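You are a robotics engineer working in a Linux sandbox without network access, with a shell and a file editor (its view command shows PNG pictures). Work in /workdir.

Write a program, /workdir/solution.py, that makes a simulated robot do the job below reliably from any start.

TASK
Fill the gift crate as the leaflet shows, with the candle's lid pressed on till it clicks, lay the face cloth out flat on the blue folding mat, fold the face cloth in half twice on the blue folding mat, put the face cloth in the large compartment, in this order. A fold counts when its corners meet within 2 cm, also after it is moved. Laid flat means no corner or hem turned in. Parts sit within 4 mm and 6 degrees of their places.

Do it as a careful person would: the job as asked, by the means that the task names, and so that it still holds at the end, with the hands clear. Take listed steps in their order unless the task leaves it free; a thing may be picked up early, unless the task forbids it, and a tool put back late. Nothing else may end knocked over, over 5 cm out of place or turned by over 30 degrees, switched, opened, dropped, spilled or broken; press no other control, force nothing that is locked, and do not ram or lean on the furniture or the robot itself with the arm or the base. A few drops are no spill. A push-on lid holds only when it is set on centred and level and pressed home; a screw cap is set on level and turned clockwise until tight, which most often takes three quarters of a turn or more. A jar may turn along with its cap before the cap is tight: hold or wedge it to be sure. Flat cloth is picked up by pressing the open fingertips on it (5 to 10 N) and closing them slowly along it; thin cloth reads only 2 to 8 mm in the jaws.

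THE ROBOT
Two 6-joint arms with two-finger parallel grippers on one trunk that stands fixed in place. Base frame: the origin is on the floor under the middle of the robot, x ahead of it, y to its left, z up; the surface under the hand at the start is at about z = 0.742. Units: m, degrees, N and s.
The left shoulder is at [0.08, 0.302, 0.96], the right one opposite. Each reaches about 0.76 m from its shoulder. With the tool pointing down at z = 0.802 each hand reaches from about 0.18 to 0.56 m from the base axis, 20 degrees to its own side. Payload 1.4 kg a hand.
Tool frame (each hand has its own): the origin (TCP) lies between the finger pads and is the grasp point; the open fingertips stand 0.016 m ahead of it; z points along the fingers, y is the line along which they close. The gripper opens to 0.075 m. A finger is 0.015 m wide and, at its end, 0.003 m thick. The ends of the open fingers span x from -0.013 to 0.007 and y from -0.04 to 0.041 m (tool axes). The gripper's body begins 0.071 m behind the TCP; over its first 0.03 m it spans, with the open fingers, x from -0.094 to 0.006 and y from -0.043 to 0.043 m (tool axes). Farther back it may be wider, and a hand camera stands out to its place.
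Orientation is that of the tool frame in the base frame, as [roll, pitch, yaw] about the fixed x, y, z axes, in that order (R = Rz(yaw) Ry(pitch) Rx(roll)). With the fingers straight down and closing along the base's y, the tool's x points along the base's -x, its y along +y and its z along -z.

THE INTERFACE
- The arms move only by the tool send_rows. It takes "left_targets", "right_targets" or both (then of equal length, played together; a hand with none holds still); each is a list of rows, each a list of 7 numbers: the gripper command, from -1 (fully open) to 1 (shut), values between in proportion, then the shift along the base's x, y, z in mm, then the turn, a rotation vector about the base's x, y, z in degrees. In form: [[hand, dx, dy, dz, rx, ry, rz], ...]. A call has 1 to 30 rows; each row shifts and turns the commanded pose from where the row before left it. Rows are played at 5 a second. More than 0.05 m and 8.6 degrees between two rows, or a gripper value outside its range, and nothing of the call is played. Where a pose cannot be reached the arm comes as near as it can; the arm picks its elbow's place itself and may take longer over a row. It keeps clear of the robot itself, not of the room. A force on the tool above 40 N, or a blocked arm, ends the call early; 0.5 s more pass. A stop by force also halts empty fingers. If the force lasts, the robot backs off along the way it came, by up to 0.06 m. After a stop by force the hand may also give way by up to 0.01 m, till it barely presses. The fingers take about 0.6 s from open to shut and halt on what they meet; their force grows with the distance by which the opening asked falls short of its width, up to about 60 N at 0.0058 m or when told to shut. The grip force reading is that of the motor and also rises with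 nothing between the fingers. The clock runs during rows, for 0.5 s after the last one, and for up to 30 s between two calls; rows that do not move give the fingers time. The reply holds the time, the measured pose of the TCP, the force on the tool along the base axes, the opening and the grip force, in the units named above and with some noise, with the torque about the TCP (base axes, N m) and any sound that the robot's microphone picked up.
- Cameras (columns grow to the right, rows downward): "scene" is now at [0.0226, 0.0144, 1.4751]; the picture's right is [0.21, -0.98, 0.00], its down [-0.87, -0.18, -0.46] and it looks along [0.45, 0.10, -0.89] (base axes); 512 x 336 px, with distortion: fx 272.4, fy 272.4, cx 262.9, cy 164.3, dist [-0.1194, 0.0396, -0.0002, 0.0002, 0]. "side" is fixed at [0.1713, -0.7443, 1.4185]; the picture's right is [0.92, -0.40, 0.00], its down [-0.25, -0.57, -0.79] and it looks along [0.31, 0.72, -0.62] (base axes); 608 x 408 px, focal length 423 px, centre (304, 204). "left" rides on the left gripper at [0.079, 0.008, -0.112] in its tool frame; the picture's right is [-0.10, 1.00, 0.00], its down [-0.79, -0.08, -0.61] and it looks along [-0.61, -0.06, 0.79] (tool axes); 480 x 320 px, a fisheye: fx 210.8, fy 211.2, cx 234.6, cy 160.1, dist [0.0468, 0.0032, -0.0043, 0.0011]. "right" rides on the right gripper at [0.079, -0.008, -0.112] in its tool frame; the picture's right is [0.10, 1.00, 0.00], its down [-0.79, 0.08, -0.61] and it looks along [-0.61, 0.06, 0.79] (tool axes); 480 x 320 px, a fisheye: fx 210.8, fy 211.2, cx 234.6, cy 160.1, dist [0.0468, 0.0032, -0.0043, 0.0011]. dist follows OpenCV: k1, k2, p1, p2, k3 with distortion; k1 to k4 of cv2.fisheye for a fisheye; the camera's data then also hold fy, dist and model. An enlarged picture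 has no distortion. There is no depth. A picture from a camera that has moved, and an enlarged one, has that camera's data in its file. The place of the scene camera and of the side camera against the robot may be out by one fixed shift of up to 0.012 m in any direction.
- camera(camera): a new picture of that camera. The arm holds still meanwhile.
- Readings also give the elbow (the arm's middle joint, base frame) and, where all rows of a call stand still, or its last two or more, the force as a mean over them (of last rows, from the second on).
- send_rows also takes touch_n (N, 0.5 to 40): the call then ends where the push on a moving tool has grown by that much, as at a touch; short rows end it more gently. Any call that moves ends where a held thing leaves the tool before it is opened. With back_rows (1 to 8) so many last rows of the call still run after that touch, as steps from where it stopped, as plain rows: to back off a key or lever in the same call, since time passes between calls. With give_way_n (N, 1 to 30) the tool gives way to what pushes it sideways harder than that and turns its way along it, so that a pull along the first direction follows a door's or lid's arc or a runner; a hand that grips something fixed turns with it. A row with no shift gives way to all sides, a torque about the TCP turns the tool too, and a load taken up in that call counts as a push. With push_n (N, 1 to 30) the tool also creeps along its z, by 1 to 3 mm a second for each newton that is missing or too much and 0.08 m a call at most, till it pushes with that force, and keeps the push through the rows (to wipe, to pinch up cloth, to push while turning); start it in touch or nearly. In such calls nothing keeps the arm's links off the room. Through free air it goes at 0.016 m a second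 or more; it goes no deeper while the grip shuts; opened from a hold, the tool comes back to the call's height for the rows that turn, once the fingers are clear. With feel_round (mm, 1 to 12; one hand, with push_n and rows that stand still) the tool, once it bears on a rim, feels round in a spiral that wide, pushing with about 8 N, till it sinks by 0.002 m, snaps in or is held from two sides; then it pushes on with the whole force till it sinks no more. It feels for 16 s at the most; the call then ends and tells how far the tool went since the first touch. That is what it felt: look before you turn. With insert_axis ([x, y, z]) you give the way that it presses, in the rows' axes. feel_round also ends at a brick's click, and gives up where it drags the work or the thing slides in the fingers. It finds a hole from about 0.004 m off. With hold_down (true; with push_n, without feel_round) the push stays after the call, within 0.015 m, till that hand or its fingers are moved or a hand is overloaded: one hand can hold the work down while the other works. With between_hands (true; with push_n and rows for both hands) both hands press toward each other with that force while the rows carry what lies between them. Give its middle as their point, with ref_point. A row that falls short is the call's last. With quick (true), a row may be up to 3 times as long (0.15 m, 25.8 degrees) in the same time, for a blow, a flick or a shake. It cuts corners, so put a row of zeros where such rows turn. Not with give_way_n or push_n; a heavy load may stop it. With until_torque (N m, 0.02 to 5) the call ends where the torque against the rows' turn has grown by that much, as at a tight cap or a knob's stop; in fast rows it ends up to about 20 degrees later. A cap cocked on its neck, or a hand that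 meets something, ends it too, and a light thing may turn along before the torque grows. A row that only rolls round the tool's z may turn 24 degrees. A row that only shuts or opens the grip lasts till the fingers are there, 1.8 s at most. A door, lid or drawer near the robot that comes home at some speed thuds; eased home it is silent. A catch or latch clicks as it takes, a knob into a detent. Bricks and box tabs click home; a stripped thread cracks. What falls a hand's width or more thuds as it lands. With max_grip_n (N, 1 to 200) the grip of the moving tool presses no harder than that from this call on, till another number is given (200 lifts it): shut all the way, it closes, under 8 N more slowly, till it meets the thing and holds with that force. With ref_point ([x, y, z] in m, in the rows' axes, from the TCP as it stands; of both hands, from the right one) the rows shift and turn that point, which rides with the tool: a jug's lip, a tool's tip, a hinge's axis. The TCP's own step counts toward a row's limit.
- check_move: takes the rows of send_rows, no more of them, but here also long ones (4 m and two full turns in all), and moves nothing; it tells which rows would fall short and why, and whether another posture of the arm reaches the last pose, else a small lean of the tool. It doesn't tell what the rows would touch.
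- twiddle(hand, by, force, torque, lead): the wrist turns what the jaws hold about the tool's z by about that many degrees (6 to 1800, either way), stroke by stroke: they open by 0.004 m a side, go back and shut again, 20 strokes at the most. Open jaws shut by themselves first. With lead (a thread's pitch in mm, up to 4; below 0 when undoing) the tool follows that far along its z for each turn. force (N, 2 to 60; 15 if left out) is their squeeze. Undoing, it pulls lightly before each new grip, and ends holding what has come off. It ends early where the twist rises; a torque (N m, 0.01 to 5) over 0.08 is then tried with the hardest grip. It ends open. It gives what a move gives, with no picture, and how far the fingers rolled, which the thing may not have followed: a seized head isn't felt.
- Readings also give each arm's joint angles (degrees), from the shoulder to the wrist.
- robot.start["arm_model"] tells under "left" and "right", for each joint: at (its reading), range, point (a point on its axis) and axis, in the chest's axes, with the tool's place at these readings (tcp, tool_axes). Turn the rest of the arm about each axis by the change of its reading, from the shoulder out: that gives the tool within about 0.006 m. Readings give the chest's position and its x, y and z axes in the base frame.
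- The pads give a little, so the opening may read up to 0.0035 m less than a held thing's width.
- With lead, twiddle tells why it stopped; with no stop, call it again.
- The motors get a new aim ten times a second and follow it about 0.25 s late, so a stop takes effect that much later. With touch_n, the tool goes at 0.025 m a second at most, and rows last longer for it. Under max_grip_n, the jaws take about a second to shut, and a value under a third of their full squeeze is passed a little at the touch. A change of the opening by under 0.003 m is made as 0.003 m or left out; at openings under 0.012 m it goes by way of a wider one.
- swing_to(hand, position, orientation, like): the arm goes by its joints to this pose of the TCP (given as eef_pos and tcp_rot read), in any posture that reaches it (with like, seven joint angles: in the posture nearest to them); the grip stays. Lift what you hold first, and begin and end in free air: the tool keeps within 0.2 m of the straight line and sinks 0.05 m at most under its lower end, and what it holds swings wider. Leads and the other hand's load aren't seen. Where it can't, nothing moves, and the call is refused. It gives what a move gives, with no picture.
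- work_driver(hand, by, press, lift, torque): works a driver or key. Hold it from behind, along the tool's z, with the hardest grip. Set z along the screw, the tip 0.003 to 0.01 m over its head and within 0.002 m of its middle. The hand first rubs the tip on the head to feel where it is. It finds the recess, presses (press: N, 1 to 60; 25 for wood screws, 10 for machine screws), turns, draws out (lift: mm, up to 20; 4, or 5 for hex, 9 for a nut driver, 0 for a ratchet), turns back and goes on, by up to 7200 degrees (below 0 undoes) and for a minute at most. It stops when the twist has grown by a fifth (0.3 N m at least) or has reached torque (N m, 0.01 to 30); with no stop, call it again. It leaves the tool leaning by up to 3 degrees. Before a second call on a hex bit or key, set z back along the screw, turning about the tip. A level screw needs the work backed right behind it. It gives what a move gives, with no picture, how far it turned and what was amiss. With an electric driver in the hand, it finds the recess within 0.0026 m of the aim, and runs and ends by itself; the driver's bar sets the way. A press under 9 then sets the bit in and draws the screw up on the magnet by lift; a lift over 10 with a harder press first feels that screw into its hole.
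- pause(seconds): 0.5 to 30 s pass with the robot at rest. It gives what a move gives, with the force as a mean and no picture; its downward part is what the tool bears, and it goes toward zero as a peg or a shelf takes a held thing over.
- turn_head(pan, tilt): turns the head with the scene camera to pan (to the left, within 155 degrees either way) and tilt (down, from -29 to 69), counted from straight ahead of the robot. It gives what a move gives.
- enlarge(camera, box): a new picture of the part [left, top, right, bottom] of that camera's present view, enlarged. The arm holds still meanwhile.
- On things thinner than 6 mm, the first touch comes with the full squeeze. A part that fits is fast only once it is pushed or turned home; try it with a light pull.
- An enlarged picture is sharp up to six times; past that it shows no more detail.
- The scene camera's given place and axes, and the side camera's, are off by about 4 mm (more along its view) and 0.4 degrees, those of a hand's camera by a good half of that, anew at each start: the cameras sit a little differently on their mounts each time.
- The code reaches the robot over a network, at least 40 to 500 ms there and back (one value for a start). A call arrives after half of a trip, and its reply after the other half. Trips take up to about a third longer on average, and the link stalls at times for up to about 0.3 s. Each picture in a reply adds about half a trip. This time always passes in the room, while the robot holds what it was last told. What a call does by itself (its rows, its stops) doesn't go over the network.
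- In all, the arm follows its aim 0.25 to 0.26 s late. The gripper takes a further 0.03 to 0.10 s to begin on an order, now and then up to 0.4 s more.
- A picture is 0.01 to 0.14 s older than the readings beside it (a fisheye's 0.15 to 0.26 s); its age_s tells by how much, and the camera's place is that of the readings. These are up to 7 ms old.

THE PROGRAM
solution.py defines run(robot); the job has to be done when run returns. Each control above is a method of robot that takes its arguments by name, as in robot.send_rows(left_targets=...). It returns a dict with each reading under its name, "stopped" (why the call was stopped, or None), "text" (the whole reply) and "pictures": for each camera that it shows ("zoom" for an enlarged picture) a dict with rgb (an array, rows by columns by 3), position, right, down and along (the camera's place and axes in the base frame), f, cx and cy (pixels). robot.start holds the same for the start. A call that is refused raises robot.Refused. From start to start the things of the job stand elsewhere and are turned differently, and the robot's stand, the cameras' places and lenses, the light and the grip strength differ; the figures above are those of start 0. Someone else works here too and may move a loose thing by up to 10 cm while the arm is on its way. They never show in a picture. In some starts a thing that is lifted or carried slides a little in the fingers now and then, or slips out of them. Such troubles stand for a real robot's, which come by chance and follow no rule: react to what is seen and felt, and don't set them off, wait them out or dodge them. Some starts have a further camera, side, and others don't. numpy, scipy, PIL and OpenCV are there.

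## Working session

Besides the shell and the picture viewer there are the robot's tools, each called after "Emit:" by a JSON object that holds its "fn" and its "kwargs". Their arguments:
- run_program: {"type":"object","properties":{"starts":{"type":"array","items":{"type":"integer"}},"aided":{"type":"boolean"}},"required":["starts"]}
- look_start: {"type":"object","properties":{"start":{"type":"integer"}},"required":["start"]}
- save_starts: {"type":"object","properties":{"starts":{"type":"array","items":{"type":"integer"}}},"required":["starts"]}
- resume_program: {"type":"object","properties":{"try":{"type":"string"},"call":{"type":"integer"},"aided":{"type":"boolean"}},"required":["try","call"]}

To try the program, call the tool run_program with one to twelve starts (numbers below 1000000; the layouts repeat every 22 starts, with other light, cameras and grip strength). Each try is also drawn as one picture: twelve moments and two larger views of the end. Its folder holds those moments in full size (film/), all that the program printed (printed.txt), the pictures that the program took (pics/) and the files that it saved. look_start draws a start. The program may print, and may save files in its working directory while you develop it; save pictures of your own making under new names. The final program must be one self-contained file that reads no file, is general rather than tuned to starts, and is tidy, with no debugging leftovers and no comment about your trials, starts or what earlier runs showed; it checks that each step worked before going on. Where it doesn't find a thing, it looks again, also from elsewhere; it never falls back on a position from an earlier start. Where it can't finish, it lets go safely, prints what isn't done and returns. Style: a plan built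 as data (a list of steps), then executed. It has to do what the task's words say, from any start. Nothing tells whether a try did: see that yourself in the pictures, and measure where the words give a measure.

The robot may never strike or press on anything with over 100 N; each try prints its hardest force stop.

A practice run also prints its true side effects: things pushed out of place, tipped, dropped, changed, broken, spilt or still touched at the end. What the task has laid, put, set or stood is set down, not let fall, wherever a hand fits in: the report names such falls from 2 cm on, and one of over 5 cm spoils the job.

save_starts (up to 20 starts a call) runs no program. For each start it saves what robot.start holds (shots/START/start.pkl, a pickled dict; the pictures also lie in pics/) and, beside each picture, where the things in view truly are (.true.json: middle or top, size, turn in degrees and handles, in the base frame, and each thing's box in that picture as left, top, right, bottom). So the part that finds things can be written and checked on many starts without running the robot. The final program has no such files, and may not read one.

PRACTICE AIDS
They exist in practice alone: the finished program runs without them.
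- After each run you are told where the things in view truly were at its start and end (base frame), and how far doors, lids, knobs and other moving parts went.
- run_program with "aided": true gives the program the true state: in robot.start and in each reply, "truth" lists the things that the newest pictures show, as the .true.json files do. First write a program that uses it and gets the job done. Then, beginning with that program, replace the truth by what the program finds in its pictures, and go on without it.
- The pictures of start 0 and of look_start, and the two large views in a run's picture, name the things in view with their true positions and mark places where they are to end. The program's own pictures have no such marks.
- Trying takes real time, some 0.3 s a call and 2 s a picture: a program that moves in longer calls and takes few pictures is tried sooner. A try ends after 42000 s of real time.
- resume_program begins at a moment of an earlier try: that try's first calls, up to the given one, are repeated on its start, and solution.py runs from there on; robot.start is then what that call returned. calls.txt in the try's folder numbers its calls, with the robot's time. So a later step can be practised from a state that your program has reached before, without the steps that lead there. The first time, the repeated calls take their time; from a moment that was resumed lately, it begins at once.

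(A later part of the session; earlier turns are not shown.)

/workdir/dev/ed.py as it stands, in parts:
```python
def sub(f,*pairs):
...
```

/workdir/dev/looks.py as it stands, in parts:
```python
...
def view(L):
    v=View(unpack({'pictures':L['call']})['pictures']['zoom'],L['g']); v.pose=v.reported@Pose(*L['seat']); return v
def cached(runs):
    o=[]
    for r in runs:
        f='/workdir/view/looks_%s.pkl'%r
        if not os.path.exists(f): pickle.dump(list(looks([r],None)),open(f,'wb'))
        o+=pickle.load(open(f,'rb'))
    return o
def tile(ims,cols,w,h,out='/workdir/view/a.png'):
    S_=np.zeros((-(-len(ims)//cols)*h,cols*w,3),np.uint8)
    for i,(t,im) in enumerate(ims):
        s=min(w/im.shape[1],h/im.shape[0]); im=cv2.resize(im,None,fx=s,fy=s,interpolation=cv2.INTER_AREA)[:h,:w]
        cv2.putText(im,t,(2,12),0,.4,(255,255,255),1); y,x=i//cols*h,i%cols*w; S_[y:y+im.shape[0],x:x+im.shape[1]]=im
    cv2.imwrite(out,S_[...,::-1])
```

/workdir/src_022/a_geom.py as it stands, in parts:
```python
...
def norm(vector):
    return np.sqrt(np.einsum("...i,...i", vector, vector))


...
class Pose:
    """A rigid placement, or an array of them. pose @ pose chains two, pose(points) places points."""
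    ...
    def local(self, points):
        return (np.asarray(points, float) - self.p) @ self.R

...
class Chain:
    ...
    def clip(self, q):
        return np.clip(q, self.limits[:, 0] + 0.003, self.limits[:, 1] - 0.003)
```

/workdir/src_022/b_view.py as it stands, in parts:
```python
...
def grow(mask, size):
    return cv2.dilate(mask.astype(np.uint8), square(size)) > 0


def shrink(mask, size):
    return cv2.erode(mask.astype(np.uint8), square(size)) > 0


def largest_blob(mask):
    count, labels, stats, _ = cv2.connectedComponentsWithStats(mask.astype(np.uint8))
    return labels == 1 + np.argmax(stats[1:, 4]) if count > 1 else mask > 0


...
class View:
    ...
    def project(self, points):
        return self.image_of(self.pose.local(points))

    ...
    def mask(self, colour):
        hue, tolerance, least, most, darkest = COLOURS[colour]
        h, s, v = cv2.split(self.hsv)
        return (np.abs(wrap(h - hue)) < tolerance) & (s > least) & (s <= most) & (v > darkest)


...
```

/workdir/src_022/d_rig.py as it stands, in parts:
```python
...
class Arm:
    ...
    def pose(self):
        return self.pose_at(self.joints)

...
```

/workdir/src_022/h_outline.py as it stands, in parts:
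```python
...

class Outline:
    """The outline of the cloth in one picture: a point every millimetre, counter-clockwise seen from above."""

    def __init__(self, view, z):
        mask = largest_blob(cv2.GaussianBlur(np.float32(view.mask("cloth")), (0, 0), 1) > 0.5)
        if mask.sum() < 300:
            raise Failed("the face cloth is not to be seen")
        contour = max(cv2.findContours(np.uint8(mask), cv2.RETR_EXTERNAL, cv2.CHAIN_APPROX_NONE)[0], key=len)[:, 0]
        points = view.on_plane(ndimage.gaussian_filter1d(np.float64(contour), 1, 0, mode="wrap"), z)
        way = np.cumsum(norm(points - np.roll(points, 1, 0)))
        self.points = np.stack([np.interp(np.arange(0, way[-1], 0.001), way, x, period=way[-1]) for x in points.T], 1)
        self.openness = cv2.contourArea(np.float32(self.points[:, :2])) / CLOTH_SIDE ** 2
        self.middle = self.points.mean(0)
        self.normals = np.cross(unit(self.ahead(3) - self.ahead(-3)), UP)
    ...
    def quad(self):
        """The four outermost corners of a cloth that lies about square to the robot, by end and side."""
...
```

View /workdir/view/a.png

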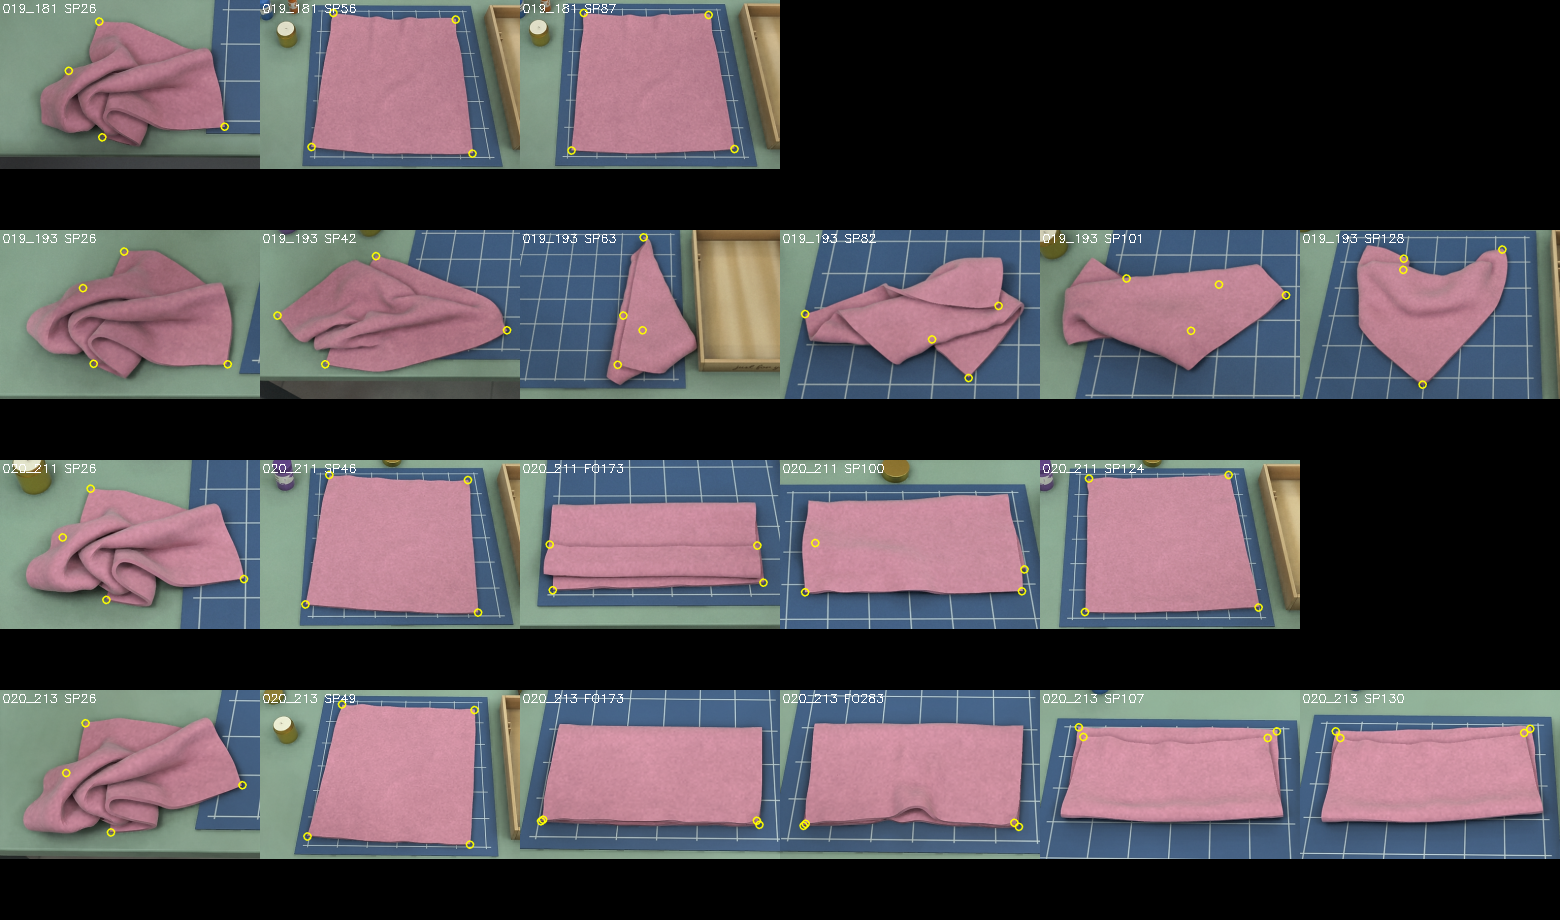

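```bash
cd /workdir; sed -n 1,125p src/b_view.py; grep -n "class Station" -A62 src/e_plan.py
```

```text
# ---------------------------------------------------------------- pictures

TABLE_Z = 0.740
MAT_Z = 0.742
MAT_HALF = np.array([0.165, 0.170])
GRID_PITCH = 0.05
TABLE_GREEN = np.array([0.83, 1.0, 0.87])

# hue and its tolerance in degrees, least and greatest saturation, least brightness
COLOURS = {
    "mat": (214, 14, 0.30, 0.80, 0.15),
    "table": (130, 45, 0.06, 0.33, 0.22),
    "cloth": (341, 14, 0.17, 0.75, 0.18),
    "wood": (33, 12, 0.20, 0.75, 0.20),
    "cork": (27, 11, 0.36, 0.80, 0.12),
    "white": (0, 181, -1.0, 0.20, 0.30),
    "blue": (214, 14, 0.52, 1.00, 0.25),
    "green": (121, 20, 0.32, 0.90, 0.18),
    "orange": (22, 10, 0.58, 1.00, 0.25),
    "purple": (268, 20, 0.27, 0.90, 0.15),
    "gold": (52, 16, 0.40, 1.00, 0.15),
}


def square(size):
    return np.ones((size, size), np.uint8)


def grow(mask, size):
    return cv2.dilate(mask.astype(np.uint8), square(size)) > 0


def shrink(mask, size):
    return cv2.erode(mask.astype(np.uint8), square(size)) > 0


def largest_blob(mask):
    count, labels, stats, _ = cv2.connectedComponentsWithStats(mask.astype(np.uint8))
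    return labels == 1 + np.argmax(stats[1:, 4]) if count > 1 else mask > 0


def pixels_of(mask):
    return np.argwhere(mask)[:, ::-1].astype(float)


def thin_out(rows, count):
    return rows[np.random.default_rng(0).permutation(len(rows))[:count]]


class View:
    """A picture with its lens and the pose of its camera (x right, y down, z ahead)."""

    def __init__(self, picture, gains=1.0):
        self.rgb = picture["rgb"].astype(np.float32) / 255
        self.size = np.array(self.rgb.shape[1::-1])
        self.focal = np.array([picture["f"], picture.get("fy", picture["f"])])
        self.centre = np.array([picture["cx"], picture["cy"]]) - 0.5
        self.lens, self.dist = picture.get("model"), picture.get("dist")
        self.reported = Pose(picture["position"],
                             orthonormal(np.c_[picture["right"], picture["down"], picture["along"]]))
        self.pose = self.reported
        self.tint(gains)

    def tint(self, gains):
        self.rgb = self.rgb * np.float32(gains)
        self.smooth = cv2.GaussianBlur(self.rgb, (0, 0), 0.9)
        self.hsv = cv2.cvtColor(self.smooth, cv2.COLOR_RGB2HSV)
        self.gradients = [cv2.Sobel(self.smooth, -1, dx, 1 - dx, scale=1 / 8) for dx in (1, 0)]
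        self.grain = max(0.008, 3 * np.median(norm(self.gradients[0][::4, ::4])))
        dark = (self.hsv[..., 2] < 0.27) & (self.hsv[..., 1] * self.hsv[..., 2] < 0.05)
        self.fingers = grow(shrink(dark, 5), 11)

    def _stretch(self, r):
        k, s = self.dist, r * r
        if self.lens == "fisheye":
            return 1 + s * (k[0] + s * (k[1] + s * (k[2] + s * k[3])))
        return 1 + s * (k[0] + s * k[1]) if self.lens == "radial" else np.ones_like(r)

    def image_of(self, local):
        """Pixels of points given in the camera's axes."""
        across = norm(local[..., :2])[..., None] + 1e-12
        ahead = local[..., 2:]
        r = np.arctan2(across, ahead) if self.lens == "fisheye" else across / np.maximum(ahead, 1e-3)
        return local[..., :2] / across * r * self._stretch(r) * self.focal + self.centre

    def project(self, points):
        return self.image_of(self.pose.local(points))

    def local_rays(self, pixels):
        flat = (np.asarray(pixels, float) - self.centre) / self.focal
        seen = r = norm(flat)[..., None] + 1e-12
        for _ in range(8 if self.lens else 0):
            r = seen / self._stretch(r)
        angle = r if self.lens == "fisheye" else np.arctan(r)
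        return np.concatenate([flat / seen * np.sin(angle), np.cos(angle)], -1)

    def on_plane(self, pixels, z):
        return meet_plane(self.pose, self.local_rays(pixels), z)

    def contains(self, pixels, border=0):
        return ((pixels >= border) & (pixels <= self.size - 1 - border)).all(-1)

    def lookup(self, image, pixels):
        """The nearest pixel's value, and zero outside the picture."""
        at = np.clip(np.rint(pixels), 0, self.size - 1).astype(int)
        return image[at[..., 1], at[..., 0]] * self.contains(pixels)

    def white_balance(self, table_points):
        """Gains that turn the commonest colour at these points into the table's green."""
        pixels = self.project(table_points)
        at = np.rint(pixels[self.contains(pixels)]).astype(int)
        colours = self.smooth[at[:, 1], at[:, 0]]
        logs = np.log(TABLE_GREEN / colours[colours.min(1) > 0.2])
        logs -= logs.mean(1, keepdims=True)
        alike = max(cKDTree(logs).query_ball_point(logs, 0.03), key=len)
        return np.exp(np.median(logs[alike], 0))

    def mask(self, colour):
        hue, tolerance, least, most, darkest = COLOURS[colour]
        h, s, v = cv2.split(self.hsv)
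        return (np.abs(wrap(h - hue)) < tolerance) & (s > least) & (s <= most) & (v > darkest)


219:class Station:
220-    """A point of a stroke with cloth.
221-
222-    It gives the place of the fingertips (the lower one's height), the bearing from the inner to the outer finger,
223-    how far the tips lean that way, by how many degrees these two may give, the width of the jaws,
224-    and the hand's best tilt about the line between the fingers, with its leeway.
225-    """
226-    point: np.ndarray
227-    facing: float
228-    lean: float = 0.0
229-    give: tuple = (30, 30)
230-    width: float = 0.004
231-    tilt: tuple = (20, 35)
232-
233-
234-def plan_stroke(arm, stations, things):
235-    """The cost and the tool's poses of the way that keeps closest to the stations; the cost is infinite if there is none."""
236-    def turns(axis, angles):
237-        return np.array([about(axis, angle) for angle in angles])
238-
239-    def follow(heading):
240-        total, poses, before = 0.0, [], None
241-        for station in stations:
242-            spans = [np.linspace(-give, give, 7 if give else 1) for give in station.give] + [np.arange(-20, 60, 7.5)]
243-            axes = (turns(UP, station.facing + spans[0])[:, None, None] @ turns(-EY, station.lean + spans[1])[:, None]
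244-                    @ np.array([attitude(heading, tilt) for tilt in spans[2]])).reshape(-1, 3, 3)
245-            choices = np.stack(np.meshgrid(*spans, indexing="ij"), -1).reshape(-1, 3)
246-            tools = Pose(station.point - axes @ TIP + np.abs(axes[:, 2, 1:2]) * station.width / 2 * UP, axes)
247-            costs = awkwardness(arm, tools, station.width, things, -0.006)
248-            costs += norm((choices - (0, 0, station.tilt[0])) / (25, 25, station.tilt[1])) ** 2
249-            costs += 0 if before is None else norm((choices - before) / 25) ** 2
250-            best = costs.argmin()
251-            total, before = total + costs[best], choices[best]
252-            poses.append(tools[best])
253-            if total == np.inf:
254-                break
255-        return total / len(stations), poses
256-
257-    return min(map(follow, (-90, 90)), key=lambda way: way[0])
258-
259-
260-def plan_way(arm, target, things):
261-    """Tool poses, a row apart, of the lowest way to the target that keeps the hand and its load clear."""
262-    def between(a, b, stride):
263-        q_a, q_b = arm.joints_for(a)[0], arm.joints_for(b)[0]
264-        middle = arm.pose_at((q_a + q_b) / 2)
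265-        length = max(max(norm(end.p - middle.p), end.angle_to(middle) / 175) for end in (a, b))
266-        return [arm.pose_at(q) for q in np.linspace(q_a, q_b, int(2 * length / stride + 1.95))]
267-
268-    start, width = arm.aim, max(arm.opening, 0.06 * (arm.load is None))
269-    for lift in np.arange(0, 0.2, 0.015):
270-        a, b = (end.at_height(max(end.p[2], min(start.p[2], target.p[2]) + lift)) for end in (start, target))
271-        poses = stack(between(a, b, 0.015))
272-        gap = np.min(hand_clearance(arm, poses, width, things))
273-        if arm.load:
274-            points = poses(arm.held(arm.load.hull))
275-            gap = min(gap, gaps_to(things, points, 0.004).min(), points[..., 2].min() - MAT_Z)
276-        if gap > 0.014 and poses.p[:, 2].min() > MAT_Z + 0.025:
277-            break
278-    return [pose for ends in ((start, a), (a, b), (b, target)) for pose in between(*ends, 0.04)[1:]]
```

```bash
cd /workdir/dev; cat > seam.py <<'E'
from looks import *
def top_layer(v,z,k=3.0,floor=0.016):
    cloth=v.mask('cloth'); o=Outline(v,z); pitch=1000*norm(o.middle-v.pose.p)/v.focal[0]
    shade=np.log(v.rgb.mean(2)+.01)
    gs=[cv2.Sobel(cv2.GaussianBlur(shade,(0,0),(1+3*dy)/pitch,sigmaY=(4-3*dy)/pitch),-1,1-dy,dy,scale=1/8/pitch) for dy in(0,1)]
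    g=np.hypot(*gs); med=np.median(g[cloth]); n=int(5/pitch)|1
    top=grow(largest_blob(shrink(cloth&(g<max(floor,k*med)),n)),2*n-1)
    return top,g,med,pitch
if __name__=='__main__':
    Ls=[L for L in cached(['020','021','022']) if L['step']==sys.argv[1]][-int(sys.argv[2]):]
    ims=[]
    for L in Ls:
        v=view(L); n=2 if L['step']=='FO1' else 4; top,g,med,pitch=top_layer(v,MAT_Z+.004*n)
        im=np.ascontiguousarray(np.uint8(np.clip(v.rgb*255,0,255)))
        cv2.drawContours(im,cv2.findContours(np.uint8(top),0,1)[0],-1,(0,255,0),2)
        for p in v.project(Pose(*L['mat'])(L['c']/1000)): cv2.circle(im,tuple(int(x) for x in p),5,(255,255,0),2)
        ims.append(('%s %.3f %.2f'%(L['d'],med,pitch),im))
    tile(ims,6,270,int(sys.argv[3]))
E
python seam.py FO1 36 170
```

```text
(no output)
```

View /workdir/view/a.png

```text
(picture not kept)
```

```bash
cd /workdir/dev; python seam.py FO2 18 200; cp ../view/a.png ../view/b.png; python seam.py ST 18 200; python -c "
import cv2,numpy as np
cv2.imwrite('/workdir/view/a.png',np.vstack([cv2.imread('/workdir/view/b.png'),cv2.imread('/workdir/view/a.png')]))"
```

```text
(no output)
```

View /workdir/view/a.png

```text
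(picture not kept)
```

```bash
cd /workdir/dev; python - <<'E'
from ed import sub
sub('src/h_outline.py',
'''class Outline:
    """The outline of the cloth in one picture: a point every millimetre, counter-clockwise seen from above."""

    def __init__(self, view, z):
        mask = largest_blob(cv2.GaussianBlur(np.float32(view.mask("cloth")), (0, 0), 1) > 0.5)
''','''def top_layer(view, middle):
    """The mask of the largest piece of the cloth that no edge of another layer crosses."""
    cloth, shade = view.mask("cloth"), np.log(view.rgb.mean(2) + 0.01)
    millimetre = 0.001 * view.focal[0] / norm(middle - view.pose.p)
    slope = np.hypot(*(cv2.Sobel(cv2.GaussianBlur(shade, (0, 0), x * millimetre, sigmaY=y * millimetre), -1, int(x < y), int(y < x))
                       for x, y in ((1, 4), (4, 1)))) * millimetre / 8
    size = int(5 * millimetre) | 1
    return grow(largest_blob(shrink(cloth & (slope < max(0.016, 3 * np.median(slope[cloth]))), size)), 2 * size - 1)


class Outline:
    """The outline of the cloth, or of a piece of it, in one picture: a point every millimetre, counter-clockwise from above."""

    def __init__(self, view, z, piece=None):
        mask = largest_blob(cv2.GaussianBlur(np.float32(view.mask("cloth") if piece is None else piece), (0, 0), 1) > 0.5)
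''')
E
cat > est.py <<'E'
from looks import *
K=(('near','left'),('near','right'),('far','right'),('far','left'))
f=lambda v:','.join('%d'%round(x) for x in v).ljust(8)
def rows(runs):
    prev=None
    for L in cached(runs):
        if prev and prev['d']!=L['d']: prev=None
        n={'SP':1,'FO1':2}.get(L['step'],4); v=view(L); mat=Pose(*L['mat']); c=L['c']
        o=Outline(v,MAT_Z+.002*n); t=Outline(v,MAT_Z+.004*n+.003*(L['step']=='ST'),top_layer(v,o.middle))
        q,tq=[np.array([1000*mat.local(x.quad()[k].point)[:2] for k in K]) for x in(o,t)]
        if n==1: order=[np.argmax(c[:,:2]@u) for u in((-1,1),(-1,-1),(1,-1),(1,1))]; flat=q
        r=dict(d=L['d'],step=L['step'],q=q,t=tq,c=c[order][:,:2],prev=prev,flat=flat,open=o.openness); yield r; prev=r
if __name__=='__main__':
  R=list(rows(sys.argv[1:]))
  for st in('FO1','FO2','ST'):
    for r in R:
        if r['step']!=st or (st!='FO1' and r['open']>.4): continue
        A,B,C,D=r['c']; q,t,p=r['q'],r['t'],r['prev']['q']; sd=lambda x:norm(x-np.roll(x,-1,0))
        if st=='FO1': print(r['d'],'true',f(D-A),f(C-B),'vs prev',f(t[0]-p[0]),f(t[1]-p[1]),'vs all',f(t[0]-q[0]),f(t[1]-q[1]),'len',f((sd(r['flat'])-2*sd(t))[[3,1]]))
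        else: print(r['d'],st,'B',f(B-A),'C',f(C-A),'D',f(D-A),'vs prev',f(t[0]-p[0]) if st=='FO2' else '','vs all',*[f(x) for x in t-q],'len',f(sd(t)))
E
python est.py 020 021 022 | grep -v '^020.*\(FO2\|ST\)'
```

```text
020_199 true 8,-9     -16,8    vs prev 15,-21   -3,3     vs all 13,-13   1,0      len 20,-3   
020_203 true 17,8     -9,12    vs prev 19,-6    6,8      vs all 19,9     -8,14    len 37,-3   
020_205 true 8,-3     1,8      vs prev 18,-6    11,6     vs all 12,-1    4,6      len 29,11   
020_206 true 9,1      -5,10    vs prev 9,4      13,7     vs all 16,6     0,8      len 38,4    
020_208 true -15,-3   -12,3    vs prev -4,-4    -6,9     vs all 0,0      2,1      len 1,-3    
020_210 true 18,-4    1,5      vs prev 25,-15   14,-2    vs all 21,-2    3,4      len 28,11   
020_211 true 56,6     39,8     vs prev 50,-4    65,1     vs all 65,7     55,3     len 163,153 
020_213 true 0,-4     0,4      vs prev 4,-11    19,-4    vs all 1,-4     6,2      len 8,20    
020_214 true -7,2     -15,0    vs prev -7,-13   -5,-5    vs all 0,0      -1,1     len -4,-8   
020_216 true -6,-4    7,0      vs prev 9,-5     23,3     vs all 0,-1     14,2     len 2,34    
020_219 true -3,-5    1,1      vs prev 7,-11    15,-3    vs all -2,-6    5,-2     len 5,16    
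020_221 true 12,-10   4,-1     vs prev 20,-13   15,-5    vs all 15,-8    9,-3     len 22,26   
021_227 true -1,-3    -4,3     vs prev 10,-6    9,-1     vs all 1,-1     0,1      len 7,2     
021_228 true 1,-7     4,0      vs prev 5,-2     9,0      vs all 3,-5     5,0      len 7,9     
021_230 true 3,-5     3,3      vs prev 7,-8     13,-5    vs all 7,-3     6,1      len 13,14   
021_232 true 4,2      -6,5     vs prev 13,-3    9,2      vs all 8,2      -1,2     len 13,3    
021_233 true -20,-9   -15,-1   vs prev -14,-9   -4,-3    vs all 1,0      5,0      len -6,8    
021_235 true -3,-1    0,7      vs prev -5,-4    12,-1    vs all 1,0      3,6      len 10,8    
021_236 true 56,-6    49,7     vs prev 72,-9    76,-1    vs all 70,-4    69,2     len 155,165 
021_238 true -2,-7    0,-3     vs prev 5,-9     8,-4     vs all 1,-5     1,3      len 8,13    
021_241 true 1,-10    -6,2     vs prev 15,-10   5,2      vs all 4,-7     0,1      len 16,5    
021_243 true -1,-8    -7,5     vs prev 7,-8     1,3      vs all 2,-6     3,0      len 7,3     
021_252 true 0,-2     1,4      vs prev 7,-4     17,0     vs all 3,1      4,3      len 10,17   
022_265 true 8,1      1,9      vs prev 12,0     10,4     vs all 11,3     3,6      len 18,13   
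022_267 true 11,0     3,7      vs prev 16,3     13,7     vs all 14,1     5,6      len 22,8    
022_269 true 8,3      -1,8     vs prev 4,3      9,7      vs all 13,4     1,6      len 25,6    
022_270 true 9,-4     3,5      vs prev 8,-3     9,2      vs all 10,-3    6,3      len 17,11   
022_280 true 4,1      12,1     vs prev 10,1     21,3     vs all 9,3      15,2     len 18,27   
022_283 true 6,-3     3,3      vs prev 12,-6    15,-1    vs all 9,-2     6,1      len 19,19   
021_227 FO2 B -17,-20  C -11,-7   D -2,-3    vs prev -8,-11   vs all -5,-15   5,-1     -5,0     -26,-6   len 119,132,123,122
021_228 FO2 B -9,-22   C 1,-6     D -1,-8    vs prev -6,-23   vs all -4,-21   3,2      -3,3     -6,-11   len 119,134,121,135
021_230 FO2 B -41,-122 C 12,19    D 4,-9     vs prev -35,-117 vs all -54,-140 -3,7     -5,1     -6,0     len 70,131,128,202
021_233 FO2 B -2,-32   C -15,-16  D -20,-7   vs prev 22,-15   vs all 22,-26   16,-7    -3,2     -4,-23   len 116,121,112,120
021_235 FO2 B -4,-18   C -1,-2    D -2,-2    vs prev -1,-16   vs all 1,-16    4,1      -8,-2    -18,-8   len 122,130,129,120
021_236 FO2 B -37,-150 C 74,2     D 57,4     vs prev -25,-132 vs all -29,-140 1,0      -5,1     -26,-35  len 64,137,110,169
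021_238 FO2 B -9,-20   C -2,1     D 0,-10    vs prev -8,-29   vs all -7,-26   4,1      -3,2     -6,-3    len 118,133,127,136
021_241 FO2 B -30,-25  C -24,-8   D -1,-8    vs prev -22,-12  vs all -5,-16   2,2      -5,2     -30,5    len 115,131,129,133
021_243 FO2 B -5,-26   C -15,-21  D 0,-6     vs prev 1,-20    vs all -2,-26   6,1      -4,2     -11,-11  len 115,127,120,127
021_252 FO2 B -19,-26  C -12,-15  D -1,-4    vs prev -5,-9    vs all -14,-27  5,2      -3,1     -18,-16  len 112,134,115,131
022_265 FO2 B -11,8    C -1,18    D 7,-1     vs prev -9,2     vs all -9,-14   3,2      -3,3     -4,-1    len 130,137,135,135
022_269 FO2 B 5,24     C 10,34    D 8,2      vs prev 7,21     vs all -2,-9    4,3      -2,4     -3,-1    len 143,133,140,134
022_270 FO2 B -6,7     C 12,25    D 4,-6     vs prev -6,-4    vs all -16,-20  4,0      -3,3     -6,-3    len 133,133,140,134
022_280 FO2 B 1,27     C 13,39    D 4,0      vs prev 3,22     vs all -9,-14   6,3      -4,3     -4,-4    len 138,135,137,136
022_283 FO2 B -9,10    C 2,20     D 7,-2     vs prev -10,2    vs all -12,-15  6,1      -6,1     -4,-2    len 131,127,143,133
021_228 ST B 1,-21    C 6,-6     D 5,4      vs prev  vs all 6,-24    2,1      -3,2     5,-19    len 116,132,113,138
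021_233 ST B 1,-37    C -9,-17   D -15,-2   vs prev  vs all 12,-31   15,2     -5,3     6,-26    len 109,114,97,132
021_235 ST B 0,-19    C 2,-5     D 5,4      vs prev  vs all 3,-21    -3,6     -4,1     2,-20    len 116,133,114,136
021_238 ST B 2,-9     C 18,11    D 2,0      vs prev  vs all 4,-9     -2,7     -4,2     11,-17   len 124,134,117,145
021_241 ST B -22,-23  C -18,-8   D 4,0      vs prev  vs all -6,-13   -4,6     -4,3     -17,-15  len 116,130,117,140
021_243 ST B -4,-20   C -5,-9    D 6,7      vs prev  vs all -1,-17   1,8      -5,3     -4,-18   len 118,127,108,136
021_252 ST B -5,-28   C -2,-15   D 6,2      vs prev  vs all -1,-24   -3,7     -4,3     -4,-31   len 113,131,109,137
022_265 ST B -2,7     C 7,15     D 13,7     vs prev  vs all 2,0      0,7      -7,4     -6,0     len 129,131,130,139
022_269 ST B 31,30    C 36,35    D 17,12    vs prev  vs all 24,21    7,5      -4,9     -8,3     len 130,129,138,136
022_270 ST B -2,9     C 12,20    D 6,-11    vs prev  vs all -13,-12  4,6      -5,2     -7,-2    len 133,127,135,144
022_280 ST B 14,37    C 30,40    D 6,8      vs prev  vs all -1,2     6,6      -7,7     -7,1     len 142,127,139,129
```

```bash
cd /workdir/dev
python - <<'E'
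from est import *
R=[r for r in rows(['019','020','021','022']) if r['step']=='SP' and r['open']>.7]
sd=lambda x:norm(x-np.roll(x,-1,0))
S_=np.array([sd(r['q']) for r in R]); T=np.array([sd(r['c']) for r in R]); G=np.array([norm(r['t']-r['q']).max() for r in R])
ok=np.array([r['open']>.94 for r in R])
print(len(R),ok.sum(),S_[ok].mean(0).round(),S_[ok].std(0).round(1),T[ok].mean(0).round(),T[ok].std(0).round(1),np.sort(G[ok]).round())
for r in R:
    if r['open']<.96 or norm(r['t']-r['q']).max()>7 or np.abs(sd(r['q'])-276).max()>12: print(r['d'],'%.2f'%r['open'],f(sd(r['q'])),f(sd(r['c'])),f(norm(r['t']-r['q'])))
E
```

```text
59 58 [275. 274. 263. 274.] [1.2 2.2 5.  2.9] [277. 273. 263. 272.] [1.4 2.1 4.9 2.5] [1. 1. 1. 1. 1. 1. 1. 2. 2. 2. 2. 2. 2. 2. 2. 2. 2. 2. 2. 2. 3. 3. 3. 3. 3. 3. 3. 3. 3. 3. 3. 3. 3. 3. 3. 3. 3. 3. 3. 3. 4. 4. 4. 4. 4. 4. 4. 4. 4. 4. 4. 5. 5. 5. 6. 6. 6. 7.]
019_176 0.77 269,156,270,267 271,154,273,271 2,0,2,3 
019_177 0.98 276,275,260,275 278,275,262,274 3,1,2,3 
019_181 0.97 276,272,254,275 277,272,256,274 2,2,1,2 
019_181 0.98 276,272,259,276 278,273,260,274 1,1,1,1 
019_181 0.98 276,272,258,276 278,273,260,274 1,1,1,1 
019_181 0.98 276,271,259,276 278,273,260,274 1,1,1,1 
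019_181 0.98 276,272,259,276 278,273,260,274 1,1,1,1 
019_183 0.98 275,274,257,278 277,273,256,275 2,1,0,6 
019_183 0.99 276,276,259,280 278,275,259,277 3,2,2,4 
019_183 0.99 277,278,256,280 279,276,257,277 2,3,2,4 
019_183 0.99 278,278,262,278 279,275,262,277 4,1,2,2 
019_184 0.99 275,275,258,276 277,275,259,276 4,1,1,3 
019_184 0.99 276,271,263,277 278,273,262,275 1,0,2,2 
019_186 0.98 276,276,253,273 278,277,255,271 4,0,1,2 
019_186 0.99 276,277,258,278 278,275,259,276 2,2,2,3 
019_186 0.99 277,277,263,278 277,274,263,274 3,2,2,1 
019_188 0.99 276,274,260,272 278,274,262,272 1,1,1,2 
019_191 0.99 276,275,260,278 278,275,261,276 3,1,1,3 
019_192 0.97 276,277,250,277 278,274,249,275 1,1,2,4 
019_192 0.99 276,278,261,278 278,275,261,277 2,1,2,2 
019_194 0.98 276,274,258,275 278,276,258,273 3,0,1,4 
019_197 0.97 276,276,247,276 278,275,248,276 3,0,2,1 
019_197 0.99 277,274,257,278 279,273,258,274 1,2,1,3 
019_197 0.99 276,277,260,276 278,275,261,275 4,2,2,2 
020_205 0.99 276,273,264,277 278,273,262,272 1,1,1,7 
020_216 1.00 275,274,261,273 276,272,262,271 3,0,4,2 
021_227 0.99 276,275,264,273 279,273,262,270 3,0,1,5 
021_241 0.99 276,275,262,278 278,272,261,275 1,1,2,5 
022_283 0.99 276,276,264,272 279,272,264,270 2,1,3,3 
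```

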